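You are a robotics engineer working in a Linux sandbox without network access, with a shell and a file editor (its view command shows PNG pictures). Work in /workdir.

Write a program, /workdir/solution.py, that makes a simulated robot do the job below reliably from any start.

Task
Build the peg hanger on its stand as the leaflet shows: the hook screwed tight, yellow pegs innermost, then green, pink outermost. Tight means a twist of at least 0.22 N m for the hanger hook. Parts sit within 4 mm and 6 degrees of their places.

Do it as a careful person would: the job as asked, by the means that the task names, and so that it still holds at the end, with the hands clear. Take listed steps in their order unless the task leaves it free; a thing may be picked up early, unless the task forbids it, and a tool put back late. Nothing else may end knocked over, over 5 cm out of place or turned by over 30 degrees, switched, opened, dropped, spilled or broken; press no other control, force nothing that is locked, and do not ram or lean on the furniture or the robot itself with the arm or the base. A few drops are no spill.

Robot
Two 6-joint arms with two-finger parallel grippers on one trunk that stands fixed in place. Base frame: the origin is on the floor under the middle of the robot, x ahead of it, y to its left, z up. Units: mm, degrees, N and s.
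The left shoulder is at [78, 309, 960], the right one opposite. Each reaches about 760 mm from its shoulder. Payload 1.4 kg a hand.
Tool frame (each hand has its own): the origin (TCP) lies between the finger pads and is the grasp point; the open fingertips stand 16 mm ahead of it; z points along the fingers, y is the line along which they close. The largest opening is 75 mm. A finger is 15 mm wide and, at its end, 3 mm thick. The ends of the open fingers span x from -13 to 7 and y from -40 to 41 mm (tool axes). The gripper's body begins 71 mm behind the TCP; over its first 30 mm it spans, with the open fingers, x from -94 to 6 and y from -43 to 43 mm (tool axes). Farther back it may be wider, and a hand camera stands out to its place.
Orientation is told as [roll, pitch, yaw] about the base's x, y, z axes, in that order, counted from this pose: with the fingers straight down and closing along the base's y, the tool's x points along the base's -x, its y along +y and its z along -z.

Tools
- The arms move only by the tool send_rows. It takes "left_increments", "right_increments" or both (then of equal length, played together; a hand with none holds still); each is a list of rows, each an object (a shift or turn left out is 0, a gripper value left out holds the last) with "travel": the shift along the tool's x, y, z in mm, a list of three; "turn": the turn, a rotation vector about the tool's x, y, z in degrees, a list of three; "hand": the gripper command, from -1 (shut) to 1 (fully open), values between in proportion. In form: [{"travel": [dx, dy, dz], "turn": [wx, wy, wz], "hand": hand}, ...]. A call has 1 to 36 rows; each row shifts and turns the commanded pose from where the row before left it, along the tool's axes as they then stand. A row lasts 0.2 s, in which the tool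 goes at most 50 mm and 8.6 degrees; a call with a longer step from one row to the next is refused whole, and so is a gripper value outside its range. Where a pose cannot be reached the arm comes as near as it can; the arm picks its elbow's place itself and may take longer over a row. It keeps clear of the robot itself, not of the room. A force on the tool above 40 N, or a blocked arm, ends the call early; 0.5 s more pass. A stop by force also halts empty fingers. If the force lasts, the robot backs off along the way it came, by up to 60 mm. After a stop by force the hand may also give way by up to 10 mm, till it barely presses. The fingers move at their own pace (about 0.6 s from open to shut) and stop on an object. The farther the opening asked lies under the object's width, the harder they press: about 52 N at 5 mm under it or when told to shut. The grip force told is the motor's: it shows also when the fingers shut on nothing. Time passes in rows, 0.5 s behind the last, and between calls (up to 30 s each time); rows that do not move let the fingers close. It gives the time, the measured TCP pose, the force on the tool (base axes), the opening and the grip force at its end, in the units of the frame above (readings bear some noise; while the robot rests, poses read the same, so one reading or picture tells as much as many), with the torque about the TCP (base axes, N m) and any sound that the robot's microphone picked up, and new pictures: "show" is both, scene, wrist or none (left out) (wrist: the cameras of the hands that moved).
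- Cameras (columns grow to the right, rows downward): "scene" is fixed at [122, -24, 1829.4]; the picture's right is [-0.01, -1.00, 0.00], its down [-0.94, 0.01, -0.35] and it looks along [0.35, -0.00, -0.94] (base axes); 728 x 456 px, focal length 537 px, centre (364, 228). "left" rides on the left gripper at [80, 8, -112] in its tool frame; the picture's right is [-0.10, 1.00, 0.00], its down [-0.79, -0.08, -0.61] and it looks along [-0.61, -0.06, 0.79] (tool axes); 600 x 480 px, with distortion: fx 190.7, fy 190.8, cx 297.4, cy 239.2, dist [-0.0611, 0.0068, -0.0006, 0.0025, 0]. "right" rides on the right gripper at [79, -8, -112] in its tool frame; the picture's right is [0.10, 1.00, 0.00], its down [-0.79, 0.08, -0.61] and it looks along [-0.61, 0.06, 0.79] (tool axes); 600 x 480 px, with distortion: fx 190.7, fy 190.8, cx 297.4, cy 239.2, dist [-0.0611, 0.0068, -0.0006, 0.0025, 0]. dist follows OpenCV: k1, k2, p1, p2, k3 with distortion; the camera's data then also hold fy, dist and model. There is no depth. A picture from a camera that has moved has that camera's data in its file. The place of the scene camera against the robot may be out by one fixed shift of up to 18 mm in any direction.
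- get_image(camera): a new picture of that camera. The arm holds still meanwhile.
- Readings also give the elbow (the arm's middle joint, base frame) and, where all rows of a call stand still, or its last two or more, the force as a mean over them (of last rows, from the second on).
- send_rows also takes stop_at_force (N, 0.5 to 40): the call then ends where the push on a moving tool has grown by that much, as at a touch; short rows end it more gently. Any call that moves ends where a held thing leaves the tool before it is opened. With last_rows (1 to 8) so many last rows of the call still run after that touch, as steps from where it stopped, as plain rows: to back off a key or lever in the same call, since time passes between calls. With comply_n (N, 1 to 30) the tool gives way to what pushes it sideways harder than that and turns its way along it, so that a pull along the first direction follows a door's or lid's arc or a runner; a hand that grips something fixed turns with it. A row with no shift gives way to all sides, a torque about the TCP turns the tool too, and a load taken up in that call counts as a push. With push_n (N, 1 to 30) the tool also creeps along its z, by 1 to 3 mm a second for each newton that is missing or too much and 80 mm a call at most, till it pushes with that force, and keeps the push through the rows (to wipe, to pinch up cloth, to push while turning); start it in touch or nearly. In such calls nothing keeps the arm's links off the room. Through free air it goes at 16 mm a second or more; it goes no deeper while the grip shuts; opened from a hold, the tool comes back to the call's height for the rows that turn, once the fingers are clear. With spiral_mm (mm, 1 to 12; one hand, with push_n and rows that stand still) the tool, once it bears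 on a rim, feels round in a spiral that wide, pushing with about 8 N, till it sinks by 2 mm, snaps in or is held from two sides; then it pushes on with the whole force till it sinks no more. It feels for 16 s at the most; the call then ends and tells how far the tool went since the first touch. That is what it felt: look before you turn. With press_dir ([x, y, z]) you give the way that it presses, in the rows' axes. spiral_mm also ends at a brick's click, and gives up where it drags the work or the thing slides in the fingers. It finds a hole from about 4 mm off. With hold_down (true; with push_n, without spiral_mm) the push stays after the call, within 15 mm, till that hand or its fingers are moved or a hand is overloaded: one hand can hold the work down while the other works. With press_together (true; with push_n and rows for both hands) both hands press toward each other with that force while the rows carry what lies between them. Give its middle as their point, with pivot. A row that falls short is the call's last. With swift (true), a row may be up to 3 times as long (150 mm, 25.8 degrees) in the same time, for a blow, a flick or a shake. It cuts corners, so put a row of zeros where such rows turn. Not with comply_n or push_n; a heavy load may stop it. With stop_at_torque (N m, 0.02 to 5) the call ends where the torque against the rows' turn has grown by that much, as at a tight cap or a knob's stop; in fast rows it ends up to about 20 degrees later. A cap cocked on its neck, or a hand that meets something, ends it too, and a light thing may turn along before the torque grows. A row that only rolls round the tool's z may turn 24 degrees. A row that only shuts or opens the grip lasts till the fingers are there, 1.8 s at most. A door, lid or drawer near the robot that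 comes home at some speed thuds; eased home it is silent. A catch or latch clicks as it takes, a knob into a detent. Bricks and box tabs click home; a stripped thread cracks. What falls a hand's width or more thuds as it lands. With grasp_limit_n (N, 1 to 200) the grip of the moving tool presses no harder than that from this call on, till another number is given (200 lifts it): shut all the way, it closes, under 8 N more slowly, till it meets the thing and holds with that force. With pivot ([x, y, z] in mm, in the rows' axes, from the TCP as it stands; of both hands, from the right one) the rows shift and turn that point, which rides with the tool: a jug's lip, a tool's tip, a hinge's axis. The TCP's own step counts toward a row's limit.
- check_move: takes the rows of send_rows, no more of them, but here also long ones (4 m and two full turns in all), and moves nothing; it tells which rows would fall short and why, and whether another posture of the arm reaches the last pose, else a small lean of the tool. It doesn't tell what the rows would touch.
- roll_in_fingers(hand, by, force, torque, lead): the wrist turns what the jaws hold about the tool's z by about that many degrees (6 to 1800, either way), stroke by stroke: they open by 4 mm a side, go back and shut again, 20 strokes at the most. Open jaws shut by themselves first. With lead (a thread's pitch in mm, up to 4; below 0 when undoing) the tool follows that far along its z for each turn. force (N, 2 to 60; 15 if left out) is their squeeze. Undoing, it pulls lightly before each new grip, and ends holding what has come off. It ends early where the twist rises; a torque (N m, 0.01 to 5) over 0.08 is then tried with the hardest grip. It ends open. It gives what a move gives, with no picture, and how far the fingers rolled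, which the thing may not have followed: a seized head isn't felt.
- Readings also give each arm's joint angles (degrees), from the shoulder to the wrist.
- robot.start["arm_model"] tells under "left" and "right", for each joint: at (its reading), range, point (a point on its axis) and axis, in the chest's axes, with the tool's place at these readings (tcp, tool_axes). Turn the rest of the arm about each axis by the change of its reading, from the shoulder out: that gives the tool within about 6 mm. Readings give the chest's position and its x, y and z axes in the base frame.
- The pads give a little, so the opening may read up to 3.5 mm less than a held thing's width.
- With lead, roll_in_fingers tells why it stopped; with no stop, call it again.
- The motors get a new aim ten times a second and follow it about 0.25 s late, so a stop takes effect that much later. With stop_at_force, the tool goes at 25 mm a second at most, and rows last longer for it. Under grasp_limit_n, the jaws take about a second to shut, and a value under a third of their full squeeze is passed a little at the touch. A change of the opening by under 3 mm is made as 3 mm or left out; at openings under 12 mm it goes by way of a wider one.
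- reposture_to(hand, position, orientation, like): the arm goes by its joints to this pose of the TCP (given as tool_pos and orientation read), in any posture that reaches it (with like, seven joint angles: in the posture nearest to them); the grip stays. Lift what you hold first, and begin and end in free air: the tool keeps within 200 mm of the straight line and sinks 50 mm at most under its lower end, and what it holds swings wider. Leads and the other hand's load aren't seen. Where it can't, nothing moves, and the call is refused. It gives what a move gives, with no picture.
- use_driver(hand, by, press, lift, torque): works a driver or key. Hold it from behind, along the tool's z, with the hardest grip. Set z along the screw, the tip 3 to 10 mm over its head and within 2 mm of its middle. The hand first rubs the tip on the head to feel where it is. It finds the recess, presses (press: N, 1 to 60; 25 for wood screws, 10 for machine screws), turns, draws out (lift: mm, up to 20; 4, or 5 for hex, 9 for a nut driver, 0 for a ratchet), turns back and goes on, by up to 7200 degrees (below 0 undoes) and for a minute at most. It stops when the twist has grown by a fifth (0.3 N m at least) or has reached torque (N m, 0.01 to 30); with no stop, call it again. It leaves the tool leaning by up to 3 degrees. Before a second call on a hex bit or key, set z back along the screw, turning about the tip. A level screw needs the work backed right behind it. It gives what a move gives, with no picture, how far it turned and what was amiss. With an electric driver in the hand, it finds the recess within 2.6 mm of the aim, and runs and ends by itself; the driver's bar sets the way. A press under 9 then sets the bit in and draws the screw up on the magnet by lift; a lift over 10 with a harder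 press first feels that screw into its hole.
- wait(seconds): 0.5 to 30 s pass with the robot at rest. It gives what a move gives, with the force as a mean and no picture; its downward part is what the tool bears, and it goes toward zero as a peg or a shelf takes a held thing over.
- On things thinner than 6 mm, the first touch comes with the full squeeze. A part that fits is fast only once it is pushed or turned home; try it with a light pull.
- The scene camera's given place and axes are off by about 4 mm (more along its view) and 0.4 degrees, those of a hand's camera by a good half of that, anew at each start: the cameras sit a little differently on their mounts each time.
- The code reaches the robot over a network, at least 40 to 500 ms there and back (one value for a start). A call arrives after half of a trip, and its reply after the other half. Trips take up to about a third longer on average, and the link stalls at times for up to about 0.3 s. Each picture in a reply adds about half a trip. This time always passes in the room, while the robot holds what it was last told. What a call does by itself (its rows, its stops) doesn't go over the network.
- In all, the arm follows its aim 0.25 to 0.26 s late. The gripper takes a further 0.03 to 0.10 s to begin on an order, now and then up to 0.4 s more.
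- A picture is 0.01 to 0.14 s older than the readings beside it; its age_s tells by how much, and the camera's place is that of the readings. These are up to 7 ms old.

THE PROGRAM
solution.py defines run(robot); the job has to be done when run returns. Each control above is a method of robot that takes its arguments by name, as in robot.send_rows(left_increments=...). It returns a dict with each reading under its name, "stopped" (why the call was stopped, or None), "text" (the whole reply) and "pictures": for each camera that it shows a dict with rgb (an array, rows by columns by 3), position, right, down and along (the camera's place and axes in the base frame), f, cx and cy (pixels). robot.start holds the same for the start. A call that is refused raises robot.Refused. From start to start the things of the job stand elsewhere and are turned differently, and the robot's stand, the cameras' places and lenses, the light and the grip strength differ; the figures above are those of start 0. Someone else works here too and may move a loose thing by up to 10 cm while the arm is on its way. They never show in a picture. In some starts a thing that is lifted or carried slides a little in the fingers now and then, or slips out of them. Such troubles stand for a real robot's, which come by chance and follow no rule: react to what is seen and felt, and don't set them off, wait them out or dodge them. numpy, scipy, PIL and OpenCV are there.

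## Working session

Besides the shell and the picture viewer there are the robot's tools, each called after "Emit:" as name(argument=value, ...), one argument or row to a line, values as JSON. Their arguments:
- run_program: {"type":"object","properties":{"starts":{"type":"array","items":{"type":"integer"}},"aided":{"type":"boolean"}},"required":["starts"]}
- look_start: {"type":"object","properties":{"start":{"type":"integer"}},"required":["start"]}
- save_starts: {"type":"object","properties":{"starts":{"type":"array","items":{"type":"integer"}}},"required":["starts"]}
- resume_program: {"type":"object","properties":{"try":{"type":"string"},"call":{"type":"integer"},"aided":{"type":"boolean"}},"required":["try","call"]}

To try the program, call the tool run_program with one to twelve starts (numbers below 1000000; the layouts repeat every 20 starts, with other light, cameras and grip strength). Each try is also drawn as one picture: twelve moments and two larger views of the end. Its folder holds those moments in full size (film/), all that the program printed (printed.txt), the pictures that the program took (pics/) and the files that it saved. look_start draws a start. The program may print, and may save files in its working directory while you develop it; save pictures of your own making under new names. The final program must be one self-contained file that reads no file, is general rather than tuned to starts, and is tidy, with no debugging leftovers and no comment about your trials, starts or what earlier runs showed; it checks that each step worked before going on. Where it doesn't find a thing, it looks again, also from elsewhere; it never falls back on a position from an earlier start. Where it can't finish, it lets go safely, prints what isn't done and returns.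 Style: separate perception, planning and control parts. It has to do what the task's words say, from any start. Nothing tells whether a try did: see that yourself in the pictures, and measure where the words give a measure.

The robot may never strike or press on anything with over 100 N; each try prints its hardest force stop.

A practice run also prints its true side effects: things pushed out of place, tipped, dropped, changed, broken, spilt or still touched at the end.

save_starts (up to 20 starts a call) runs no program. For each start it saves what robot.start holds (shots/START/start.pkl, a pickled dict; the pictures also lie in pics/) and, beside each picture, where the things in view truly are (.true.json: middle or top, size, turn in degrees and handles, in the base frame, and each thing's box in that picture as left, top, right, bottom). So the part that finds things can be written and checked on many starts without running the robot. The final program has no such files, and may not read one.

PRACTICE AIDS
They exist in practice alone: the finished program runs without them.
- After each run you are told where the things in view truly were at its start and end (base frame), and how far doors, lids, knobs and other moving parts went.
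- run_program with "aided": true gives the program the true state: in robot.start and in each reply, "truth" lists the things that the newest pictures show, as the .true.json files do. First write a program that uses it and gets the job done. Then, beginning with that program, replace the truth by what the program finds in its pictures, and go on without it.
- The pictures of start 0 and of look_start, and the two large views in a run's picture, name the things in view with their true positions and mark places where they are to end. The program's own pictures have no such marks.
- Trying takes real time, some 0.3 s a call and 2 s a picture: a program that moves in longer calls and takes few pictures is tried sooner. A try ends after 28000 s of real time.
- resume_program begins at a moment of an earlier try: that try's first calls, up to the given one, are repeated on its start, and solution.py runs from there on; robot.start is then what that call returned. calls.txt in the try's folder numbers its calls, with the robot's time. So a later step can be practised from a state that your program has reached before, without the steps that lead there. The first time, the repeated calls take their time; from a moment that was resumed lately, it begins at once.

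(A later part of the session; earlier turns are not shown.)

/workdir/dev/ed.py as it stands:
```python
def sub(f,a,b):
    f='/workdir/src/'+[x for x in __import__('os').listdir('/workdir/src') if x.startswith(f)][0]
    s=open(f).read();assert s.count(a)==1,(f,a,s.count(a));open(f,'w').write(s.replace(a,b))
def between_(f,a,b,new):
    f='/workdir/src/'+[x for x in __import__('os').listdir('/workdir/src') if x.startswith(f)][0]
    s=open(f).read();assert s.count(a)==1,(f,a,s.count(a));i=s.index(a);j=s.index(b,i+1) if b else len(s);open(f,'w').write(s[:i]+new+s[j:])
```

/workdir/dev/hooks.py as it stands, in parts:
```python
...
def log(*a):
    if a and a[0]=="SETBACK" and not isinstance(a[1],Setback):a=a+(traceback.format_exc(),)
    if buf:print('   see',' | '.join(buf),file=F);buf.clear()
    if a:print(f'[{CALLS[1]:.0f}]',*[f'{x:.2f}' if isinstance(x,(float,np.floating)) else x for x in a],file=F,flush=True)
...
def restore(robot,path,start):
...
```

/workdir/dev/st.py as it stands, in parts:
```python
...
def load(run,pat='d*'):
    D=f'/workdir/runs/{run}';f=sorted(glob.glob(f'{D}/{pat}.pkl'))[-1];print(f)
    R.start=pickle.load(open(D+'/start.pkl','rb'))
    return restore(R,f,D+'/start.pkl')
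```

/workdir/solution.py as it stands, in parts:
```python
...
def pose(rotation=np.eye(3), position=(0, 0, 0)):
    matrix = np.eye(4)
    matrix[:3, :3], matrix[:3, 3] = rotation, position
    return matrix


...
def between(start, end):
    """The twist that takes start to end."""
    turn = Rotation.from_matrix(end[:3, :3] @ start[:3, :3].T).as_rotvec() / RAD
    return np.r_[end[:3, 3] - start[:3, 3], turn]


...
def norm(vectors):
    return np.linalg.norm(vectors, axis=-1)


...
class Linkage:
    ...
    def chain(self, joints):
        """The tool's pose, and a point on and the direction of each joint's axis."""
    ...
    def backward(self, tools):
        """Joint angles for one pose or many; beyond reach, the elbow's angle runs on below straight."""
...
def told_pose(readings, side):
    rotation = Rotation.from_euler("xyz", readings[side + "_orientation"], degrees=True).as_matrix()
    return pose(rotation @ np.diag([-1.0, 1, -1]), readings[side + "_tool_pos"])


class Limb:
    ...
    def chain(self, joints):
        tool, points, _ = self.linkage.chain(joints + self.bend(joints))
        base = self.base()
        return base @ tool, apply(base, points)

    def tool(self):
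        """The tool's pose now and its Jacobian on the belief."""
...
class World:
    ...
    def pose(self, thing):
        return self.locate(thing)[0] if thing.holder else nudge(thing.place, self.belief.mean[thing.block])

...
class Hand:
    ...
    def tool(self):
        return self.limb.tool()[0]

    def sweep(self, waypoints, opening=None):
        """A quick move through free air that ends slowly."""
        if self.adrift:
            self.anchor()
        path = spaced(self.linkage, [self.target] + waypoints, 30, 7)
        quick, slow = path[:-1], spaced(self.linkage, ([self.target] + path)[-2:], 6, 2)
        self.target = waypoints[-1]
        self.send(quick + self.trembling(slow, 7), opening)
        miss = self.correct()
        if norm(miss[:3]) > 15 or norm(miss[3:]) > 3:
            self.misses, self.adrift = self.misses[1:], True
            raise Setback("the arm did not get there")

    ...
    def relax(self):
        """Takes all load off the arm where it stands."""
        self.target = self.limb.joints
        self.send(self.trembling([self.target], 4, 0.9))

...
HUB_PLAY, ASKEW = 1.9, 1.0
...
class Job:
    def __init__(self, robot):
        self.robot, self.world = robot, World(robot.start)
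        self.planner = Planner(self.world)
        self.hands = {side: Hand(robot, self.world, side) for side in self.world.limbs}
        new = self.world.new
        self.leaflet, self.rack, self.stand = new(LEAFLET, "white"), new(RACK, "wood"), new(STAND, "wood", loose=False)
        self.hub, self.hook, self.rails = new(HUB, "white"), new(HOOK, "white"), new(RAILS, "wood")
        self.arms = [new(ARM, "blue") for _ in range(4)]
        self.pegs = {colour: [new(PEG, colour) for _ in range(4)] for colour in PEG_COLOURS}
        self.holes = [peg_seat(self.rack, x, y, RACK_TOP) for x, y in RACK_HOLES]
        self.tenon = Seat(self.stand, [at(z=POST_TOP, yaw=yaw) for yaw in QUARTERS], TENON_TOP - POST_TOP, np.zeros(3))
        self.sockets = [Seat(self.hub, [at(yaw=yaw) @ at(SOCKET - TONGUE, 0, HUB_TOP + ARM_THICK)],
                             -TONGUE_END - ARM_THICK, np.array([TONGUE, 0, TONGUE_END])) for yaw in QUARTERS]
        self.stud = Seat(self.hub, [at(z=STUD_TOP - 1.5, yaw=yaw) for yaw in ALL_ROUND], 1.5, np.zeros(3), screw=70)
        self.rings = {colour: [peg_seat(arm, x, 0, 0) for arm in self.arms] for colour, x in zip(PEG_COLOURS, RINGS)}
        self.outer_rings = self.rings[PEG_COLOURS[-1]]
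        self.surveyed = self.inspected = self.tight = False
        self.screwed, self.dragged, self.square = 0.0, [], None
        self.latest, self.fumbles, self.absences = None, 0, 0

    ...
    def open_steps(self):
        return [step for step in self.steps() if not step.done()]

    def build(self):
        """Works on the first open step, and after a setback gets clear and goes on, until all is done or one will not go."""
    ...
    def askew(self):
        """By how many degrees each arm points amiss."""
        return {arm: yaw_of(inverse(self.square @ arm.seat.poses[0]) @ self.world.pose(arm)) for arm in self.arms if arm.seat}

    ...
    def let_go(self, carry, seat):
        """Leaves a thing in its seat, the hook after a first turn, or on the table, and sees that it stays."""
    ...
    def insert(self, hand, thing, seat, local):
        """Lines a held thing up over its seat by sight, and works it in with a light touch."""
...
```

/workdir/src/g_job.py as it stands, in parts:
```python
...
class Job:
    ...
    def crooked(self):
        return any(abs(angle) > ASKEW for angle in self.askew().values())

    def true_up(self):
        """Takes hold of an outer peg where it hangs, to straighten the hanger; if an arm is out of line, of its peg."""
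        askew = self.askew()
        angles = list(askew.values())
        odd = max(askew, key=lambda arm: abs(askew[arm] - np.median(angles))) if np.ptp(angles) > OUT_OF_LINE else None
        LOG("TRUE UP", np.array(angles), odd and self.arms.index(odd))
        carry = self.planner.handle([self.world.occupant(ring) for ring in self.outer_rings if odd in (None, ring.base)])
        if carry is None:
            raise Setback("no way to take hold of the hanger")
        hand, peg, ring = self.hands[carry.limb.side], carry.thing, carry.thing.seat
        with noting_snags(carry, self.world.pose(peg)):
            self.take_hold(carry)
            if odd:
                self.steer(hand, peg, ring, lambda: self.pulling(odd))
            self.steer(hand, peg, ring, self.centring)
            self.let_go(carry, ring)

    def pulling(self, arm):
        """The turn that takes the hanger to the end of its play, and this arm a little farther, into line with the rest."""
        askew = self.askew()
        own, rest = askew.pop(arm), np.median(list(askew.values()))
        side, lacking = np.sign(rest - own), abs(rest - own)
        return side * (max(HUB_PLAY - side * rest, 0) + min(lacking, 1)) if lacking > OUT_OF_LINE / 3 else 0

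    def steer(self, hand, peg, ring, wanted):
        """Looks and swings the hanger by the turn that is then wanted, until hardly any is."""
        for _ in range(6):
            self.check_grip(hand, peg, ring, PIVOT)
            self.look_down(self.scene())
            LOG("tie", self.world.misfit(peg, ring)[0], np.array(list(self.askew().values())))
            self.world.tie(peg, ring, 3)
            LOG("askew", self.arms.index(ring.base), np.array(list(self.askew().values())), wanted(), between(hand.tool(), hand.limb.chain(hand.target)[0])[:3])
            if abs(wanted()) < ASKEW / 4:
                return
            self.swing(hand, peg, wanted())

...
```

```bash
cd /workdir && grep -E "PLAN white hook|PLACED white hook|shut|DUMP" runs/063_start247/log.txt | sed -n 1,40p | cut -c1-170; grep -c . runs/063_start247/log.txt; for d in runs/063_*; do echo $d $(grep -E "^\[[0-9]+\] pull" $d/log.txt | tail -2 | awk '{print $3}') ; done
```

```text
[0] DUMP d0000_find_the_parts_1 call 0 real 0 cpu 1
[89] DUMP d0023_put_the_hub_on_the_stand_1 call 23 real 113 cpu 21
[119] shut 51.60 52
[154] DUMP d0046_put_the_arms_into_the_hub_1 call 46 real 155 cpu 24
[178] shut 28.80 29.80
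[210] DUMP d0063_put_the_arms_into_the_hub_2 call 63 real 187 cpu 29
[238] shut 19.20 19.70
[276] DUMP d0087_put_the_arms_into_the_hub_3 call 87 real 223 cpu 33
[309] shut 28.80 29.80
[347] DUMP d0113_put_the_arms_into_the_hub_4 call 113 real 261 cpu 36
[368] shut 28.80 29.80
[401] DUMP d0130_put_the_arms_into_the_hub_5 call 130 real 287 cpu 39
[436] shut 19.00 19.70
[479] DUMP d0156_put_the_arms_into_the_hub_6 call 156 real 332 cpu 44
[523] shut 28.80 29.80
[554] DUMP d0179_put_the_arms_into_the_hub_7 call 179 real 370 cpu 49
[591] shut 19.20 19.70
[628] DUMP d0203_check_the_arms_1 call 203 real 418 cpu 55
[665] DUMP d0213_put_the_hook_on_the_hub_1 call 213 real 433 cpu 57
[665] PLAN white hook left -2.93 44 [752.27 226.58 739.15] [533.79  -1.21 874.89] True [ 0.83  0.22 -0.51]
[689] shut 43.90 44
[753] PLACED white hook [  0.72   0.49   0.22  -0.89  -1.06 -96.92]
[753] DUMP d0242_screw_the_hook_tight_1 call 242 real 490 cpu 64
[771] shut 6.70 7.50
[796] shut 43.90 44
[825] shut 7.20 7.50
[858] shut 43.70 44
[883] shut 6.70 7.50
[908] shut 43.90 44
[933] shut 7.20 7.50
[966] shut 43.70 44
[990] shut 6.70 7.50
[1015] shut 43.70 44
[1052] shut 7.20 7.50
[1078] shut 43.90 44
[1102] shut 6.70 7.50
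[1127] shut 43.70 44
[1152] shut 7.20 7.50
[1185] shut 43.70 44
[1218] shut 7.00 7.50
1080
runs/063_start212 0.57 0.69
runs/063_start216 0.49 0.58
runs/063_start230 0.42 0.55
runs/063_start233 0.46 0.59
runs/063_start234 0.39 0.52
runs/063_start235 0.46 0.56
runs/063_start236 0.43 0.52
runs/063_start237 0.49 0.55
runs/063_start238 0.39 0.51
runs/063_start247 0.47 0.59
runs/063_start48213 0.42 0.52
runs/063_start702354 0.45 0.60
```

```bash
cd /workdir && cat src/e_planning.py
```

```text
# ======================================================================================
# Planning
# ======================================================================================

FULL_OPENING = 75.0
JOINT_MARGIN = 3.5


@dataclass(eq=False)
class Grasp:
    """The tool's pose in a part's frame, the part's width there, and how good a hold that is.

    The plain grasps are a thinner set for searches over many places.  In a threaded one, the part slides into place on a finger.
    """
    tool: np.ndarray
    width: float
    worth: float
    plain: bool = False
    threaded: bool = False

    @property
    def opening(self):
        return min(FULL_OPENING, self.width + (20 if self.width > 30 else 13))


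def pinches(point, width, worth, bites, yaws, plain=True, tilts=range(-180, 180, 5)):
    """Grasps that close on a point across the part's z; a bite is how far the tips reach past it."""
    return [Grasp(at(*point, yaw + half) @ pose(rot((180 - tilt) * Y)) @ at(1 + 0.15 * (bite - 4), 0, bite - 16),
                  width, worth + 0.06 * bite, plain and tilt % 10 in (0, 4) and bite == bites[0])
            for yaw, half, tilt, bite in itertools.product(yaws, (0, 180), tilts, bites)]


def dipped(grasp, depth):
    """The grasp moved along the part's z until the fingertips reach so far below its origin."""
    tips = apply(grasp.tool, np.array([(x, 0, z) for x, z, _ in FINGER_TIP[:2]]))
    return Grasp(shifted(grasp.tool, (-depth - tips[:, 2].min()) * Z), grasp.width, grasp.worth, grasp.plain)


def eye_grasps(tilts):
    """Grasps across the hook's eye and on its faces."""
    return pinches((0, 0, HOOK_EYE), 44, 1, (12,), [90], tilts=tilts) + pinches((0, 0, HOOK_EYE - 2), 7.5, 1, (16,), [0], tilts=tilts)


def threaded_grasps():
    """Grasps with one finger through the hook's eye and the other over it: the hand reaches farthest on its side."""
    return [Grasp(at(0, 0, HOOK_EYE + 17, yaw + skew) @ pose(rot((-90 - dip) * X) @ rot(roll * Z)) @ at(2.5, 0, -11),
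                  10, -2 - abs(skew) / 30, True, True)
            for yaw, skew, dip, roll in itertools.product((0, 180), (-15, 0, 15), (10, 17), (0, 180))]


def part_grasps():
    hub = [grasp for yaw in (0, 90) for x in (-14, 0, 14)
           for grasp in pinches(rot(yaw * Z) @ (x, 0, 18), 52, 1 - abs(x) / 30, (10,), [yaw], x == 0)]
    hub += pinches((0, 0, STUD_TOP - 9), 9.4, -1, (8,), range(0, 180, 30))
    hub += pinches((0, 0, STUD_TOP - 4), 9.4, -1.5, (4, 7), range(0, 180, 10), tilts=range(54, 72, 2))
    arm = [grasp for x in (-64, -57, -50, -43) for grasp in pinches((x, 0, -4), 19.7, 1, (7, 4, 11), [0], x == -57)]
    arm += pinches((RINGS[0], 0, -4), 29.8, 0.2, (7, 9), [0])
    arm += pinches((RINGS[0], 0, -4), 29.8, -0.1, (7, 9), (-20, -10, 10, 20), tilts=range(-40, 41, 5))
    hook = eye_grasps(range(-60, 61, 5)) + pinches((0, 0, HOOK_EYE), 44, 0, (3,), [90], tilts=range(-110, 111, 5))
    hook += [grasp for x in both(18) for grasp in pinches((x, 0, HOOK_EYE + 4), 7.5, -1, (6,), [0], tilts=(60, 64))]
    hook += [grasp for skew in (-30, -15, 15, 30) for grasp in
             pinches((0, 0, HOOK_EYE + 2), 45.3 - abs(skew) / 12, -1 - abs(skew) / 20, (4 + abs(skew) / 3,), [90 + skew], tilts=(60, 64))]
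    peg = [dipped(grasp, depth) for yaw in range(0, 180, 15) for depth in (8, 7)
           for grasp in pinches((0, 0, 0), 22.2, depth / 4 - 1, (5,), [yaw], yaw % 30 == 0 and depth == 8, range(-110, 111, 5))]
    return {HUB: hub, ARM: arm, HOOK: hook + threaded_grasps(), PEG: peg}


def round_spans(z, width):
    return [(z * Z, rot(yaw * Z) @ X, width) for yaw in range(0, 180, 15)]


GRASPS, TURNING_GRASPS = part_grasps(), eye_grasps([50])
# Where the fingers can close on a part however it lies: a point, the direction across and the width there.
SPANS = {HUB: [(14 * Z, across, 52) for across in (X, Y)],
         ARM: [((x, 0, -4.6), Y, 19.7 if x < RINGS[0] else 29.8) for x in (-52, *RINGS)]
         + [((x, 0, -4.6), Z, ARM_THICK) for x in (-45, 0, 40)],
         HOOK: round_spans(2.4, 52) + [(HOOK_EYE * Z, X, 44), (HOOK_EYE * Z, Y, 7.5)],
         PEG: round_spans(-1, 22.2) + round_spans(-6, 22.2) + [(-74 * Z, X, 8), (-74 * Z, Y, 11)]}


def scoops(part, place):
    """Grasps from above for a part that lies anyhow, with the fingertips just clear of what it lies on."""
    floor = max(TABLE, apply(place, part.body.corners)[:, 2].min())
    for (point, across, width), side, tilt in itertools.product(SPANS[part], (-1, 1), range(-48, 49, 12)):
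        y = side * place[:3, :3] @ across
        if abs(y[2]) < 0.3:
            z = rot(tilt * y) @ unit(y[2] * y - Z)
            tool = pose(np.c_[np.cross(y, z), y, z], apply(place, np.array(point))) @ at(1, 0, -9)
            lift = max(0, floor + 2.5 - TABLE - headroom(tool, width + 20))
            if lift < 7:
                yield Grasp(inverse(place) @ shifted(tool, lift * Z), width, -lift / 10 - 2 * abs(y[2]))


def corners_of(bodies):
    return np.vstack([apply(place, body.corners) for body, place in bodies])


class Obstacles:
    """The table and everything on it, as a cloud of points."""

    def __init__(self, world, bodies=()):
        things = [thing for thing in world.known() if not thing.holder]
        clouds = [apply(world.pose(thing), thing.part.body.cloud) for thing in things]
        clouds += [apply(place, body.corners) for body, place in bodies]
        self.owners = np.repeat([id(thing) for thing in things] + [0] * len(bodies), [len(cloud) for cloud in clouds])
        self.cloud = np.vstack(clouds)
        self.tree = cKDTree(self.cloud)
        self.slabs = [(thing.part.body, inverse(world.pose(thing))) for thing in things if thing.part in (RACK, LEAFLET)]

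    def clearance(self, bodies, horizon=25.0, but=None):
        corners = corners_of(bodies)
        least = min(horizon, corners[:, 2].min() - TABLE, *(body.distance(apply(back, corners)).min() for body, back in self.slabs))
        for body, place in bodies:
            near = np.array(self.tree.query_ball_point(apply(place, body.centre), body.radius + max(least, 0)), int)
            near = near[self.owners[near] != id(but)]
            if len(near):
                least = min(least, body.distance(apply(inverse(place), self.cloud[near])).min())
        return least

    def elbow_room(self, tool, opening, depth, but, least):
        """A score for the space round the gripper there and on its ways in and out."""
        shifts = [0 * Z, 0.6 * way_in(tool)] + [share * way_out(depth, tool) for share in (0.5, 1)]
        bodies = [hand_at(shifted(tool, shift), opening) for shift in shifts]
        fingers = self.clearance([body for hand in bodies for body in hand[:2]], 5, but)
        if fingers < least:
            return -np.inf
        rest = self.clearance([body for hand in bodies for body in hand[2:]], 15, but)
        return -np.inf if rest < 5 else (fingers - 5) / 3 + (rest - 15) / 15


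def hand_at(tool, opening):
    return [(body, tool @ place) for body, place in gripper(opening)]


@functools.cache
def fits(part, grasp):
    """Whether the fingers can shut on the part there, even if a little off, without meeting it elsewhere first."""
    cloud = apply(inverse(grasp.tool), part.body.cloud)
    cloud = np.vstack([cloud + (x, 0, -1.5) for x in both(2.5)])
    gaps = [body.distance(apply(inverse(place), cloud)).min() for body, place in gripper(grasp.width + 2)]
    return (grasp.threaded or min(gaps[:2]) > 0) and min(gaps[2:]) > 3


def way_in(tools):
    """The shift to where an empty hand waits before a grasp and after it: along the pads, upward and toward the wrist."""
    across = tools[..., :3, 1]
    return 40 * unit(Z - across * across[..., 2:] - tools[..., :3, 2])


def way_out(depths, tools):
    """The shift that lifts a part straight out of a seat so deep, or off the table."""
    depths, back = np.asarray(depths, float)[..., None], 1.2 * way_in(tools)
    return np.where(depths > 0, (depths + 18) * Z, back + np.maximum(30 - back[..., 2:], 0) * Z)


def ease(limb, tools, depths):
    """A score for working at these tool poses: lower where work has failed before, minus infinity where the arm cannot."""
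    scores, tilt = np.full(tools.shape[:-2], -np.inf, np.float32), np.arccos(np.clip(-tools[..., 2, 2], -1, 1)) / RAD
    usable = (tilt < 85) | (np.abs(tools[..., 2, 1]) > 0.95)
    low, high = tools[usable], tools[usable]
    high[:, :3, 3] += way_out(np.broadcast_to(depths, usable.shape)[usable], low)
    joints = np.array([limb.rough_joints(low), limb.rough_joints(high)])
    room = limb.linkage.room(joints).min(0) - JOINT_MARGIN
    stretch = np.maximum(Linkage.STRAIGHT_ELBOW + 12 - joints[..., 2].min(0), 0)
    comfort = np.minimum(room, 20) / 25 - np.maximum(tilt[usable] - 35, 0) / 40 - stretch / 5
    comfort -= 0.3 * sum(np.abs(joints[0] - snag).max(-1) < 8 for snag in limb.snags)
    scores[usable] = np.where(room > 0, comfort, -np.inf)
    return scores


def headroom(tools, opening=0.0):
    """How far the gripper stays above the table at these poses."""
    corners = [(x, y, z) for x, z, thick in FINGER_TIP[:2] for y in both(opening / 2 + thick)] + [(102, y, -102) for y in both(25)]
    return (tools[..., 2, :3] @ np.transpose(corners)).min(-1) + tools[..., 2, 3] - TABLE


def free_turn(limb, tool, centre):
    """How many degrees the arm can swing the tool clockwise round an upright axis."""
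    room = limb.linkage.room(limb.rough_joints(np.array([swung(tool, centre, -angle) for angle in range(130)])))
    return int(np.cumprod(room > 2).sum())


def lookout(limb, point, heading, tilt):
    """A tool pose at this point and heading, tilted about as asked, that the arm can take."""
    tilts = sorted(range(0, 75, 5), key=lambda other: abs(other - tilt))
    tools = at(*point, heading) @ np.array([pose(rot((180 - other) * Y)) for other in tilts])
    return tools[np.minimum(limb.linkage.room(limb.rough_joints(tools)), 2 * JOINT_MARGIN).argmax()]


@dataclass
class Station:
    """A pose that a part has or may get: on the table, or in a seat."""
    seat: Seat
    pose: np.ndarray
    thing: Thing = None

    @property
    def depth(self):
        return self.seat.depth if self.seat else 0


@dataclass
class Carry:
    """One pick and place: which hand takes which thing how, and where it brings it."""
    thing: Thing
    limb: Limb
    grasp: Grasp
    goal: Station
    score: float


class Planner:
    LEG_COST, FAIR = 4.5, -3.3

    def __init__(self, world):
        self.world = world

    def stations(self, seat):
        return [Station(seat, self.world.pose(seat.base) @ local) for local in seat.poses]

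    @staticmethod
    def table_stations(part, obstacles, rests, step, turn, most=None):
        """Ways to lay the part on free places of the table."""
        grid = np.stack(np.meshgrid(*map(np.arange, *TABLE_AREA, (40, step)), [TABLE]), -1).reshape(-1, 3)
        stations = []
        for base in (base for rest in rests for base in part.stances(rest, turn)):
            points = apply(base, part.body.core[:25]) + grid[:, None]
            gaps = obstacles.tree.query(points, distance_upper_bound=50)[0].min(1)
            inside = ((points[..., :2] > TABLE_AREA[0] + 20) & (points[..., :2] < TABLE_AREA[1] - 150)).all((1, 2))
            stations += [Station(None, shifted(base, spot)) for spot in grid[(gaps > 40) & inside]]
        return [stations[index] for index in RANDOM.permutation(len(stations))[:most]]

    def resting_place(self, limb, thing):
        """A tool pose at which a held thing touches the table, far from all else and about as it will lie,
        and how far the tool has to sink from there until it does lie."""
        obstacles, grip, options = Obstacles(self.world), self.world.grip(thing), []
        corners = corners_of(gripper(limb.opening) + [(thing.part.body, grip)])
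        for x, y, tilt in itertools.product(range(400, 640, 40), range(-480, 481, 40), range(-30, 51, 10)):
            tool = at(x, y, 0, np.arctan2(y - limb.linkage.base[1], x - limb.linkage.base[0]) / RAD) @ pose(rot((180 - tilt) * Y))
            tool[2, 3] = TABLE + 3 - apply(tool, corners)[:, 2].min()
            points = apply(tool, corners[::9])
            gap = min(90, obstacles.tree.query(points)[0].min(), 40 + TABLE_AREA[1, 1] - np.abs(points[:, 1]).max())
            rest = nearest_rest(thing.part.rests, tool @ grip)
            sinking = min((tool @ PADS - rest @ inverse(grip) @ PADS)[2, 3] - TABLE, headroom(tool, FULL_OPENING) - 4)
            options.append((ease(limb, tool[None], 0)[0] + gap / 20 + 4 * rest[2, :3] @ (tool @ grip)[2, :3], tool, sinking))
        return max(options, key=lambda option: option[0])[1:]

    def opening(self, thing, grasp):
        """How far to open the fingers round a thing: wide where it stands free, since a touch may tip it over."""
        tool, obstacles = self.world.pinched(thing) @ grasp.tool, Obstacles(self.world)
        needed, ample = (obstacles.elbow_room(tool, grasp.opening + more, 0, thing, 0) for more in (0, 26))
        return grasp.opening if thing.seat or ample <= needed - 0.1 else min(FULL_OPENING, grasp.opening + 16)

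    def plan(self, things, seat, stopovers=(), grip=None):
        """The first carry on the best way to bring one of the things to the seat, or None.

        It tries a single carry, then ways by the stopovers or the table, then ways that turn the thing over.
        """
        part, obstacles, goals = things[0].part, Obstacles(self.world), self.stations(seat)
        plain = [grasp for grasp in GRASPS[part] if grasp.plain]
        best = self.search(obstacles, things, goals, [], [] if grip else GRASPS[part], grip)
        if best is None or best.score < self.FAIR:
            stops = [station for other in stopovers for station in self.stations(other)]
            stops = stops or self.table_stations(part, obstacles, part.rests[:1], 40, 15)
            other = self.search(obstacles, things, goals, stops, plain, grip)
            best = max(filter(None, (best, other)), key=lambda carry: carry.score, default=None)
        if best is None:
            stops = [station for other in stopovers for station in self.stations(other)]
            stops += self.table_stations(part, obstacles, part.rests, 80, 30, 1500)
            lying = part.rests + [self.world.pinched(thing) for thing in things if not (thing.seat or thing.holder)]
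            best = self.search(obstacles, things, goals, stops, plain + [grasp for place in lying for grasp in scoops(part, place)], grip)
        return best

    def handle(self, things):
        """The best way to take hold of one of these seated things, only to leave it where it is; or None."""
        stays = [Station(thing.seat, self.world.pose(thing), thing) for thing in things]
        return self.search(Obstacles(self.world), things, stays, [], GRASPS[things[0].part], None)

    def search(self, obstacles, things, goals, stops, grasps, grip):
        """Finds the best chain of carries; the room for the gripper is checked only along chains that look best."""
        starts = [Station(thing.seat, self.world.pinched(thing), thing) for thing in things]
        stations, grasps, part = starts + goals + stops, grasps + [grip] * bool(grip), things[0].part
        tools = np.array([station.pose for station in stations])[:, None] @ np.array([grasp.tool for grasp in grasps])
        depths = np.array([station.depth for station in stations])[:, None]
        holds = list(itertools.product(self.world.limbs.values(), grasps))
        scores = np.hstack([ease(limb, tools, depths) for limb in self.world.limbs.values()])
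        gaps = np.array([-3 if grasp is grip else 1.2 for grasp in grasps])
        scores[np.tile(headroom(tools) < gaps, 2)] = -np.inf
        for index, goal in enumerate(goals, len(starts)):
            if goal.seat.screw:
                screwed = swung(tools[index], goal.pose[:3, 3], -goal.seat.screw)
                scores[index] += np.hstack([ease(limb, screwed, goal.depth) for limb in self.world.limbs.values()])
                scores[index, [grasp.worth < 0 for _, grasp in holds]] = -np.inf
        if grip:
            held = np.array([grasp is grip and limb is things[0].holder for limb, grasp in holds])
            scores[0], scores[:, [grasp is grip for _, grasp in holds] & ~held] = np.where(held, 0, -np.inf), -np.inf
        usable = np.flatnonzero(np.isfinite(scores).sum(0) > 1)
        scores, holds = scores[:, usable], [holds[index] for index in usable]
        worths = np.array([grasp.worth - self.LEG_COST for _, grasp in holds], np.float32)
        best, checked = None, {(0, hold) for hold in range(len(holds)) if grip}
        for trial in range(900 if holds else 0):
            hope, chain = best_chain(scores, worths, len(starts), len(goals), 4 if stops else 1)
            if hope <= (best.score + 0.003 * trial if best else -np.inf):
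                break
            for index, hold in set(chain) - checked:
                station, grasp = stations[index], holds[hold][1]
                tool = station.pose @ grasp.tool
                if grasp is not grip and not fits(part, grasp):
                    scores[:, hold] = -np.inf
                    break
                room = obstacles.elbow_room(tool, grasp.opening, station.depth, station.thing,
                                            -3 if grasp is grip and not station.seat else 1.2)
                scores[index, hold] += room
                if index >= len(starts) + len(goals) and room < -0.5:
                    scores[index] -= 0.1
                checked.add((index, hold))
            score = sum(scores[index, hold] + worths[hold] / 2 for index, hold in chain)
            if score > (best.score if best else -np.inf):
                best = Carry(stations[chain[0][0]].thing, *holds[chain[0][1]], stations[chain[1][0]], score)
        return best

    def route(self, limb, target, opening=None):
        """Joint waypoints from where the arm is to the target that keep clear of everything."""
        held = self.world.held_by(limb)
        other = next(other for other in self.world.limbs.values() if other is not limb)
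        obstacles, start = Obstacles(self.world, other.bodies()), limb.joints

        def clearance(joints):
            bodies = limb.bodies(joints, opening)
            load = [(held.part.body, limb.chain(joints)[0] @ self.world.grip(held))] if held else []
            return min(obstacles.clearance(bodies + load), TRUNK.distance(corners_of(bodies[:4] + load)).min())

        ends = [(limb.chain(joints)[0][:3, 3], clearance(joints)) for joints in (start, target)]

        def shortfall(waypoints, enough):
            worst = 0
            for joints in RANDOM.permutation(spaced(limb.linkage, [start] + waypoints, 10, 5)):
                position = limb.linkage.forward(joints + limb.bend(joints))[:3, 3]
                wanted = min([22] + [gap - 3 + 0.25 * norm(position - end) for end, gap in ends])
                worst = max(worst, wanted - clearance(joints))
                if worst >= enough:
                    break
            return worst

        best, least = None, np.inf
        for waypoints in self.detours(limb, start, target):
            short = shortfall(waypoints, least)
            if short < least:
                best, least = waypoints, short
            if least <= 0:
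                break
        return best if least < 12 else None

    @staticmethod
    def detours(limb, start, target):
        """Ways from start to target: straight, then ever higher and nearer to the arm's base, then with sidesteps."""
        linkage = limb.linkage

        def over(joints, rise, back, aside=0):
            tool = shifted(linkage.forward(joints), aside)
            inward = unit((linkage.base - tool[:3, 3]) * (1, 1, 0))
            for more in (0, 30, 60, 100):
                tip = rot(0.2 * more * np.cross(Z, inward))
                via = linkage.backward(pose(tip @ tool[:3, :3], tool[:3, 3] + rise * Z + (back + more / 3) * inward))
                if linkage.room(via) > 2:
                    break
            return linkage.within(via, 2)

        yield [target]
        for rise, back in ((30, 0), (70, 0), (30, 80), (110, 0), (70, 80), (160, 40), (20, 160), (110, 160)):
            first, last = over(start, rise, back), over(target, rise, back)
            yield from ([first, target], [last, target], [first, last, target])
            if back:
                yield [over(start, rise, 0), first, last, over(target, rise, 0), target]
        for _ in range(80):
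            (leave, arrive), rise, back = RANDOM.normal(size=(2, 3)) * (35, 35, 0), RANDOM.uniform(30, 160), RANDOM.uniform(0, 100)
            yield [over(start, 0, 0, leave), over(start, rise, back, leave), over(target, rise, back, arrive),
                   over(target, 15, 0, arrive), target]


def spaced(linkage, waypoints, step, turn):
    """Joint angles along the waypoints, so close that the tool moves about a step or a turn between them."""
    path = []
    for start, end in zip(waypoints, waypoints[1:]):
        twists = np.array([linkage.jacobian(start + share * (end - start)) @ (end - start) for share in (0, 0.5, 1)])
        count = int(max(norm(twists[:, :3]).max() / step, norm(twists[:, 3:]).max() / turn)) + 1
        path += list(np.linspace(start, end, count + 1)[1:])
    return path


def best_chain(scores, worths, starts, goals, legs):
    """The best score, and its pairs of station and hold, on the way from a start to a goal in so many legs at most.

    The rows of scores are the starts, then the goals, then stops on the way; its columns are the holds.
    """
    value, arrivals, departures = np.full(len(scores), -np.inf, np.float32), [], []
    for _ in range(legs):
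        value[:starts], value[starts:starts + goals] = -np.inf, 0
        arriving = scores + value[:, None]
        leaving = scores + (arriving.max(0) + worths)
        value = leaving.max(1)
        arrivals.insert(0, arriving)
        departures.insert(0, leaving)
    station, chain = value[:starts].argmax(), []
    for arriving, leaving in zip(arrivals, departures):
        hold = leaving[station].argmax()
        chain.append((station, hold))
        station = arriving[:, hold].argmax()
        chain.append((station, hold))
        if station < starts + goals:
            break
    return value[:starts].max(), chain
```

```bash
cd /workdir && python3 - <<'EOF'
import sys;sys.path.insert(0,'dev')
from ed import *
sub('g_','''        return any(abs(angle) > ASKEW for angle in self.askew().values())''',
'''        """Whether an outer peg is off its place; with each go at it, a little more of the 4 mm allowed is let pass."""
        return any(abs(angle) > ASKEW + 0.1 * self.truings for angle in self.askew().values())''')
sub('g_','self.screwed, self.dragged, self.square = 0.0, [], None','self.screwed, self.dragged, self.square, self.truings = 0.0, [], None, 0')
sub('g_','''                self.steer(hand, peg, ring, lambda: self.pulling(odd))
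            self.steer(hand, peg, ring, self.centring)
            self.let_go(carry, ring)
''','''                self.steer(hand, peg, ring, lambda: self.pulling(odd))
                hand.relax()
            self.steer(hand, peg, ring, self.centring)
            self.let_go(carry, ring)
        self.truings += 1
''')
sub('g_','''until hardly any is."""''','''until hardly any is or the hand is held back."""''')
sub('g_','''            if abs(wanted()) < ASKEW / 4:
''','''            if abs(wanted()) < ASKEW / 4 or norm(hand.lag()) > 4:
''')
sub('g_',', between(hand.tool(), hand.limb.chain(hand.target)[0])[:3])',', hand.lag())')
sub('f_','''    def sweep(self, waypoints, opening=None):''','''    def lag(self):
        """The shift by which the tool stays behind its target."""
        return between(self.tool(), self.limb.chain(self.target)[0])[:3]

    def sweep(self, waypoints, opening=None):''')
EOF
cat > dev/r247.py <<'EOF'
import sys;sys.path.insert(0,'/workdir/dev')
import hooks
from hooks import *
def run(robot):
    J=restore(robot,'/workdir/dev/s247.pkl','/workdir/shots/247/start.pkl');W=J.world
    for k,h in J.hands.items():
        h.aim=told_pose(robot.start,k);h.limb.joints=h.linkage.backward(h.aim);h.target=h.limb.joints;h.adrift=True;h.refuge=None
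        h.limb.opening=robot.start[k+'_gripper_width']
    J.surveyed=J.inspected=True
    for t in (J.hub,*J.arms):t.home=True
    log('HOOK',W.pose(J.hook)[:3,3] if J.hook.place is not None else None,[s.name for s in J.open_steps()])
    steps=J.steps
    J.steps=lambda:list(steps())[:5]
    J.build();log('END')
EOF
python3 - <<'EOF'
import pickle
d=pickle.load(open('/workdir/dev/s247.pkl','rb'));print(d['flags'],[(None if p is None else p[:3,3].round().tolist(),h,s,o) for p,h,s,*o in d['things']][:10])
EOF
sed -n 210,222p runs/061_start247/calls.txt | cut -c1-150; cp dev/r247.py solution.py
```

```text
{'surveyed': True, 'inspected': False, 'tight': False, 'screwed': 0.0, 'square': None, 'dragged': []} [([655.0, -156.0, 743.0], None, None, [False]), ([484.0, -310.0, 740.0], None, None, [False]), ([532.0, -1.0, 740.0], None, None, [False]), ([533.0, -1.0, 825.0], None, 0, [False]), ([808.0, 202.0, 740.0], None, None, [False]), ([473.0, 299.0, 740.0], None, None, [False]), ([597.0, 60.0, 862.0], None, 14, [False]), ([472.0, 62.0, 863.0], None, 15, [False]), ([470.0, -62.0, 863.0], None, 16, [False]), ([594.0, -64.0, 862.0], None, 17, [False])]
210 649.9 s get_image
211 656.2 s send_rows
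212 656.7 s get_image
213 660.0 s send_rows
214 662.0 s send_rows
215 673.2 s send_rows
216 673.7 s get_image
217 681.4 s send_rows
218 681.8 s get_image
219 687.8 s send_rows
220 688.3 s get_image
221 694.5 s send_rows
222 695.0 s get_image
```

Emit:
resume_program(
  try="061_start247",
  call=216,
)

```text
start 247: the program ran to its end; ended at 1544 s after 196 calls; force stops 0; side effects: none; picture: runs/064_start247/film.png
truly, at the start (base frame, mm): hanger hub middle [668.0, 192.0, 765.0], turned -52.0 degrees; hanger arm middle [408.0, 336.0, 761.0], turned -118.0 degrees; hanger arm middle [452.0, 312.0, 761.0], turned -118.0 degrees; hanger arm middle [496.0, 288.0, 761.0], turned -118.0 degrees; hanger arm middle [540.0, 265.0, 761.0], turned -118.0 degrees; hanging peg middle [510.0, -369.0, 797.0], turned -90.0 degrees; hanging peg middle [460.0, -231.0, 797.0], turned -90.0 degrees; hanging peg middle [460.0, -369.0, 797.0], turned -90.0 degrees; hanging peg middle [560.0, -369.0, 797.0], turned -90.0 degrees; hanging peg middle [460.0, -323.0, 797.0], turned -90.0 degrees; hanging peg middle [510.0, -277.0, 797.0], turned -90.0 degrees; hanging peg middle [560.0, -231.0, 797.0], turned -90.0 degrees; hanging peg middle [510.0, -231.0, 797.0], turned -90.0 degrees; hanging peg middle [560.0, -277.0, 797.0], turned -90.0 degrees; hanging peg middle [560.0, -323.0, 797.0], turned -90.0 degrees; hanging peg middle [460.0, -277.0, 797.0], turned -90.0 degrees
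truly, at the end (base frame, mm): hanger hub middle [535.0, 0.0, 850.0], turned -135.0 degrees; hanger arm middle [597.0, -62.0, 846.0], turned -45.0 degrees; hanger arm middle [472.0, -62.0, 846.0], turned -135.0 degrees; hanger arm middle [597.0, 62.0, 846.0], turned 45.0 degrees; hanger arm middle [473.0, 62.0, 846.0], turned 135.0 degrees; hanging peg middle [510.0, -369.0, 797.0], turned -90.0 degrees; hanging peg middle [460.0, -231.0, 797.0], turned -90.0 degrees; hanging peg middle [460.0, -369.0, 797.0], turned -90.0 degrees; hanging peg middle [560.0, -369.0, 797.0], turned -90.0 degrees; hanging peg middle [460.0, -323.0, 797.0], turned -90.0 degrees; hanging peg middle [510.0, -277.0, 797.0], turned -90.0 degrees; hanging peg middle [560.0, -231.0, 797.0], turned -90.0 degrees; hanging peg middle [510.0, -231.0, 797.0], turned -90.0 degrees; hanging peg middle [560.0, -277.0, 797.0], turned -90.0 degrees; hanging peg middle [560.0, -323.0, 797.0], turned -90.0 degrees; hanging peg middle [460.0, -277.0, 797.0], turned -90.0 degrees
Cannot put the hook on the hub: no way to bring the white hook to its place.
Not done: put the hook on the hub
```

```bash
cd /workdir && cp solution_058.py solution.py; grep -vE "  miss" runs/064_start247/log.txt | cut -c1-220 | head -70
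```

```text
[0] HOOK [816.27 197.64 739.88] ['put the hook on the hub', 'screw the hook tight', 'hang the yellow pegs', 'hang the green pegs', 'hang the pink pegs', 'set the hanger square']
[0] DUMP d0000_put_the_hook_on_the_hub_1 call 0 real 258 cpu 1
[0] PLAN white hook left -8.70 10 [816.27 197.64 739.88] [600. 400. 740.] False [ 0.68  0.68 -0.29]
   see #1 | stand - | hook 0.83/1.0/177 1.3 X1 | arm -
[687] pick [ 50.39 -27.08 -10.51  -0.34  -0.73  -0.33] [-0.2   0.02  0.02 -0.06  0.01 -0.05]
   see #2 | stand - | hook 0.78/0.9/201 3.5 X5 | arm -
[693] pick [ 3.73  0.43 -3.85 -0.2  -0.4  -0.15] [ 3.71 -0.81 -0.03 -0.11 -0.02 -0.48]
   see #3 | stand - | hook 0.80/0.9/196 2.3 X1 | arm -
[697] pick [ 2.07 -2.5   0.49 -0.01 -0.37 -0.21] [ 3.99 -0.93 -0.02 -0.12  0.   -0.49]
   see #4 | stand - | hook 0.76/0.9/199 0.8 X0 | arm -
[709] pick [ 0.73 -0.19 -1.38  0.13 -0.05  0.09] [ 4.08 -0.96 -0.02 -0.14  0.   -0.42]
[712] shut 9.80 10
   see #5 | stand - | hook 0.78/0.8/190 16.2 X137
[716] grip [-2.   -5.56 -2.72 16.78 -5.13 -4.67]
[716] PLAN white hook left -4.96 10.40 [766.62 231.29 762.55] [ 360. -360.  740.] False [ 0.42 -0.91  0.  ]
[732] TEXT left ["left hand out of reach, approached as far as the arm can: row 4 (row 4: the arm would meet the robot's body; short by 20.0 mm and 0.0 degrees)"]
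[734] SETBACK the arm fell short
[734] DUMP d0018_put_the_hook_on_the_hub_2 call 18 real 290 cpu 8
[734] PLAN white hook left -5.00 10.40 [ 351.73 -384.29  826.41] [360. 200. 740.] False [ 0.17 -0.99  0.  ]
[734] SETBACK no clear way
[734] DUMP d0018_put_the_hook_on_the_hub_3 call 18 real 296 cpu 14
[734] PLAN white hook left -5.15 10.40 [ 351.73 -384.29  826.41] [360. 240. 740.] False [ 0.42 -0.91  0.  ]
[734] SETBACK no clear way
[734] DUMP d0018_put_the_hook_on_the_hub_4 call 18 real 301 cpu 20
[779] FIND ['white hook']
   see #6 | hook 0.19/1.0/104 11.5 X15 | hook 0.09/1.0/101 6.6 X11 | hook 0.18/1.0/99 15.5 X32 | hook 0.15/1.0/96 8.9 X21 | hook 0.22/1.0/99 9.2 X12 | hook 0.08/1.0/98 3.6 X4 | hook 0.22/1.0/95 8.1 X22 | hook 0.20/1.0/98
[786] FOUND white hook [632.87 366.86 762.53] [-0.23 -0.94 -0.26] 7.42 
   see #7 | hook 0.22/1.0/111 4.8 X11 | hook 0.15/1.0/97 9.7 X20 | hook 0.23/1.0/95 8.1 X14 | hook 0.18/1.0/100 8.4 X12 | hook 0.23/1.0/100 8.4 X20 | hook 0.14/1.0/97 8.6 X9 | hook 0.18/1.0/102 9.1 X17 | hook 0.12/1.0/10
[786] FOUND white hook [632.64 366.47 764.14] [-0.05 -0.97 -0.23] 9.19 
   see #8 | stand 0.95/0.6/72 0.7 X0 | leaflet 0.96/0.6/125 1.7 X10 | rack 0.86/0.9/306 0.4 X0 | hub 0.67/0.5/36 5.2 X3 | arm 0.57/0.9/63 2.1 X6 | arm 0.94/0.9/178 2.4 X3 | arm 0.82/1.0/130 2.0 X3 | arm 0.95/0.6/77 1.6 X
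   see #9 | stand 0.85/0.6/45 1.2 X1 | leaflet 0.96/0.5/144 2.0 X6 | rack 0.71/0.9/414 1.2 X2 | hub - | arm 0.53/0.7/33 1.5 X2 | arm - | arm 0.74/0.3/36 3.0 X3 | arm 0.83/0.8/82 1.7 X4 | peg 0.74/0.4/56 0.3 X1 | peg 0.90
   see #10 | stand 0.91/0.7/91 1.3 X1 | leaflet 0.97/0.4/105 0.5 X1 | rack 0.83/0.6/336 1.1 X1 | hub 0.62/0.4/32 0.6 X0 | arm - | arm 0.98/0.8/138 2.7 X3 | arm 0.78/1.0/150 1.8 X2 | arm 0.76/0.8/106 1.5 X2 | peg - | peg 
   see #11 | stand 0.94/0.6/70 1.8 X0 | leaflet 0.80/0.4/78 0.8 X2 | hub 0.74/0.6/41 2.0 X2 | hook 0.68/1.0/67 3.2 X19 | arm 0.94/0.7/79 1.9 X4 | arm 0.83/1.0/127 0.6 X1 | arm 0.95/0.9/169 0.7 X1 | arm 0.57/0.9/61 1.0 X1
   see #12 | stand 0.91/0.6/41 0.7 X0 | leaflet 0.89/0.6/87 0.9 X3 | hub - | hook 0.82/1.0/133 1.0 X17 | arm 0.86/0.8/79 1.1 X1 | arm 0.92/0.4/41 0.3 X2 | arm 0.58/0.4/30 0.6 X1
   see #13 | stand 0.90/0.7/91 1.7 X1 | leaflet 0.89/0.5/107 0.5 X4 | rack 0.75/0.8/214 1.6 X1 | hub 0.59/0.4/31 0.7 X1 | hook 0.79/1.0/95 0.6 X1 | arm 0.71/0.9/103 0.9 X2 | arm 0.84/0.9/145 0.4 X0 | arm 0.87/0.8/138 0.4
[849] SETBACK no way to bring the white hook to its place
[849] DUMP d0041_put_the_hook_on_the_hub_5 call 41 real 366 cpu 41
   see #14 | hook 0.15/1.0/103 1.2 X5 | hook 0.09/1.0/101 3.4 X7 | hook 0.06/1.0/102 4.0 X14 | hook 0.09/1.0/99 5.0 X32 | hook 0.20/1.0/100 3.1 X13 | hook 0.09/1.0/101 3.4 X12 | hook 0.05/1.0/103 1.6 X2 | hook 0.08/1.0/1
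[866] FOUND white hook [630.79 366.49 762.44] [-0.23 -0.94 -0.26] 7.19 
   see #15 | stand 0.94/0.6/73 1.7 X1 | leaflet 0.93/0.6/126 1.4 X6 | rack 0.85/0.9/311 0.3 X0 | hub 0.61/0.6/38 0.6 X0 | arm 0.63/0.9/63 0.5 X1 | arm 0.91/0.9/179 0.2 X0 | arm 0.83/1.0/132 0.3 X0 | arm 0.94/0.6/78 0.7 X
   see #16 | stand 0.89/0.6/43 1.2 X0 | leaflet 0.96/0.6/149 1.3 X4 | rack 0.70/0.9/412 0.8 X1 | hub - | arm 0.61/0.7/33 0.3 X0 | arm 0.75/0.2/21 0.8 X1 | arm 0.73/0.3/40 0.4 X1 | arm 0.86/0.8/82 0.7 X1 | peg 0.65/0.3/53
   see #17 | stand 0.90/0.7/90 0.4 X1 | leaflet 0.95/0.4/101 0.4 X0 | rack 0.86/0.6/330 1.1 X1 | hub 0.62/0.4/33 0.2 X0 | arm - | arm 0.98/0.8/139 0.8 X1 | arm 0.77/1.0/152 0.6 X0 | arm 0.81/0.9/104 0.3 X0 | peg 0.74/0.7
   see #18 | stand 0.94/0.6/70 0.4 X1 | leaflet 0.81/0.5/80 0.8 X3 | hub 0.55/0.6/41 0.7 X1 | hook 0.60/1.0/64 2.2 X0 | arm 0.92/0.7/82 0.6 X2 | arm 0.86/1.0/128 0.1 X0 | arm 0.96/0.9/172 0.0 X3 | arm 0.64/0.9/63 0.4 X1
   see #19 | stand 0.93/0.6/41 0.6 X0 | leaflet 0.88/0.6/85 0.9 X2 | hub - | hook 0.83/1.0/131 1.2 X0 | arm 0.83/0.8/78 0.5 X1 | arm 0.90/0.3/39 0.1 X2 | arm 0.66/0.3/28 0.3 X0
   see #20 | stand 0.90/0.7/91 0.7 X0 | leaflet 0.91/0.5/106 0.4 X3 | rack 0.71/0.8/217 1.3 X0 | hub 0.57/0.4/31 0.4 X0 | hook 0.73/1.0/95 0.9 X1 | arm 0.78/0.9/104 0.6 X1 | arm 0.86/0.9/145 0.3 X1 | arm 0.91/0.8/140 0.4
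[916] SETBACK no way to bring the white hook to its place
[916] DUMP d0056_put_the_hook_on_the_hub_6 call 56 real 402 cpu 56
   see #21 | hook 0.13/1.0/103 6.6 X24 | hook 0.10/1.0/101 2.5 X4 | hook 0.07/1.0/99 3.1 X11 | hook 0.19/1.0/100 8.9 X47 | hook 0.20/1.0/100 3.3 X12 | hook 0.07/1.0/99 4.4 X10 | hook 0.10/1.0/105 2.1 X3 | hook 0.10/1.0/1
[933] FOUND white hook [630.65 366.53 762.5 ] [-0.23 -0.94 -0.26] 7.16 
   see #22 | stand 0.93/0.6/74 0.5 X0 | leaflet 0.93/0.6/129 1.0 X5 | rack 0.87/0.9/313 0.5 X0 | hub 0.63/0.6/37 0.4 X0 | arm 0.61/0.9/64 0.4 X1 | arm 0.95/0.9/181 0.3 X0 | arm 0.85/1.0/134 0.3 X0 | arm 0.95/0.6/80 0.6 X
   see #23 | stand 0.90/0.6/42 0.8 X0 | leaflet 0.97/0.6/147 1.2 X4 | rack 0.74/0.9/417 0.7 X1 | hub - | arm 0.59/0.7/33 0.3 X0 | arm 0.65/0.2/19 0.4 X1 | arm 0.80/0.3/38 0.3 X1 | arm 0.86/0.8/82 0.4 X1 | peg 0.69/0.4/56
   see #24 | stand 0.89/0.7/90 0.3 X0 | leaflet 0.96/0.4/99 0.4 X0 | rack 0.85/0.6/332 0.8 X0 | hub 0.63/0.5/33 0.2 X1 | arm - | arm 0.98/0.8/141 0.6 X1 | arm 0.76/1.0/152 0.5 X1 | arm 0.83/0.9/103 0.4 X1 | peg 0.72/0.7/
   see #25 | stand 0.91/0.6/69 0.4 X0 | leaflet 0.78/0.4/77 0.5 X2 | hub 0.60/0.6/41 0.4 X0 | hook 0.69/1.0/64 2.9 X1 | arm 0.90/0.7/80 0.4 X1 | arm 0.86/1.0/127 0.2 X0 | arm 0.96/0.9/170 0.1 X1 | arm 0.63/0.9/62 0.2 X0
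   see #26 | stand 0.92/0.6/41 0.6 X0 | leaflet 0.88/0.6/87 0.7 X1 | hub - | hook 0.81/1.0/132 0.9 X1 | arm 0.81/0.8/78 0.4 X1 | arm 0.90/0.4/42 0.1 X1 | arm 0.62/0.4/30 0.5 X1
   see #27 | stand 0.93/0.7/92 0.5 X1 | leaflet 0.91/0.6/119 0.6 X2 | rack 0.72/0.8/218 1.1 X0 | hub 0.62/0.4/33 0.3 X1 | hook 0.78/1.0/92 0.9 X3 | arm 0.81/0.9/106 0.6 X1 | arm 0.85/0.9/150 0.6 X0 | arm 0.92/0.8/144 0.5
[983] SETBACK no way to bring the white hook to its place
[983] DUMP d0071_put_the_hook_on_the_hub_7 call 71 real 435 cpu 70
   see #28 | hook 0.14/1.0/104 4.8 X24 | hook 0.12/1.0/109 4.4 X12 | hook 0.08/1.0/100 3.5 X17 | hook 0.14/1.0/99 8.4 X43 | hook 0.13/1.0/98 2.9 X5 | hook 0.06/1.0/98 4.8 X15 | hook 0.06/1.0/103 1.2 X1 | hook 0.08/1.0/10
[1000] FOUND white hook [630.85 366.67 762.36] [-0.23 -0.94 -0.26] 7.22 
   see #29 | stand 0.95/0.6/73 0.3 X0 | leaflet 0.90/0.6/129 1.0 X5 | rack 0.89/0.9/312 0.5 X0 | hub 0.63/0.6/38 0.3 X0 | arm 0.56/0.9/64 0.3 X0 | arm 0.91/0.9/182 0.2 X0 | arm 0.85/1.0/133 0.2 X0 | arm 0.93/0.6/80 0.5 X
   see #30 | stand 0.92/0.6/43 0.7 X0 | leaflet 0.96/0.6/151 1.0 X3 | rack 0.68/0.9/413 0.5 X1 | hub - | arm 0.51/0.7/33 0.2 X0 | arm 0.84/0.2/21 0.4 X1 | arm 0.75/0.3/40 0.3 X1 | arm 0.85/0.8/82 0.5 X1 | peg 0.68/0.3/56
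   see #31 | stand 0.93/0.7/91 1.0 X1 | leaflet 0.94/0.5/119 0.7 X3 | rack 0.84/0.6/332 0.9 X0 | hub 0.64/0.5/36 0.6 X1 | arm - | arm 0.98/0.8/144 0.5 X1 | arm 0.77/1.0/156 0.4 X0 | arm 0.85/0.9/104 0.3 X1 | peg 0.73/0.7
   see #32 | stand 0.91/0.6/69 0.6 X0 | leaflet 0.90/0.4/78 0.5 X2 | hub 0.57/0.6/41 0.5 X0 | hook 0.67/1.0/64 3.4 X0 | arm 0.90/0.7/81 0.3 X0 | arm 0.89/1.0/128 0.1 X0 | arm 0.95/0.9/169 0.1 X2 | arm 0.58/0.9/61 0.2 X1
   see #33 | stand 0.93/0.6/41 0.7 X1 | leaflet 0.92/0.6/85 0.7 X1 | hub - | hook 0.79/1.0/132 1.0 X0 | arm 0.81/0.8/80 0.3 X1 | arm 0.92/0.4/40 0.1 X1 | arm 0.61/0.3/29 0.3 X1
   see #34 | stand 0.93/0.7/91 0.5 X0 | leaflet 0.91/0.5/106 0.3 X2 | rack 0.72/0.8/218 0.8 X0 | hub 0.60/0.4/31 0.4 X1 | hook 0.79/1.0/100 1.0 X13688 | arm 0.76/0.9/105 0.5 X0 | arm 0.84/0.9/145 0.2 X0 | arm 0.91/0.8/14
[1051] SETBACK no way to bring the white hook to its place
[1051] DUMP d0086_put_the_hook_on_the_hub_8 call 86 real 471 cpu 86
[1051] PLAN white hook left -10.40 52 [629.71 365.61 765.65] [360.   240.   766.19] False [-0.25 -0.36 -0.9 ]
   see #35 | hook 0.86/1.0/129 4.6 X12680
[1064] pick [  17.83    3.75  -67.25   33.54 -170.08   45.95] [   2.07   -0.13  -17.05   33.53 -169.6    45.77]
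```

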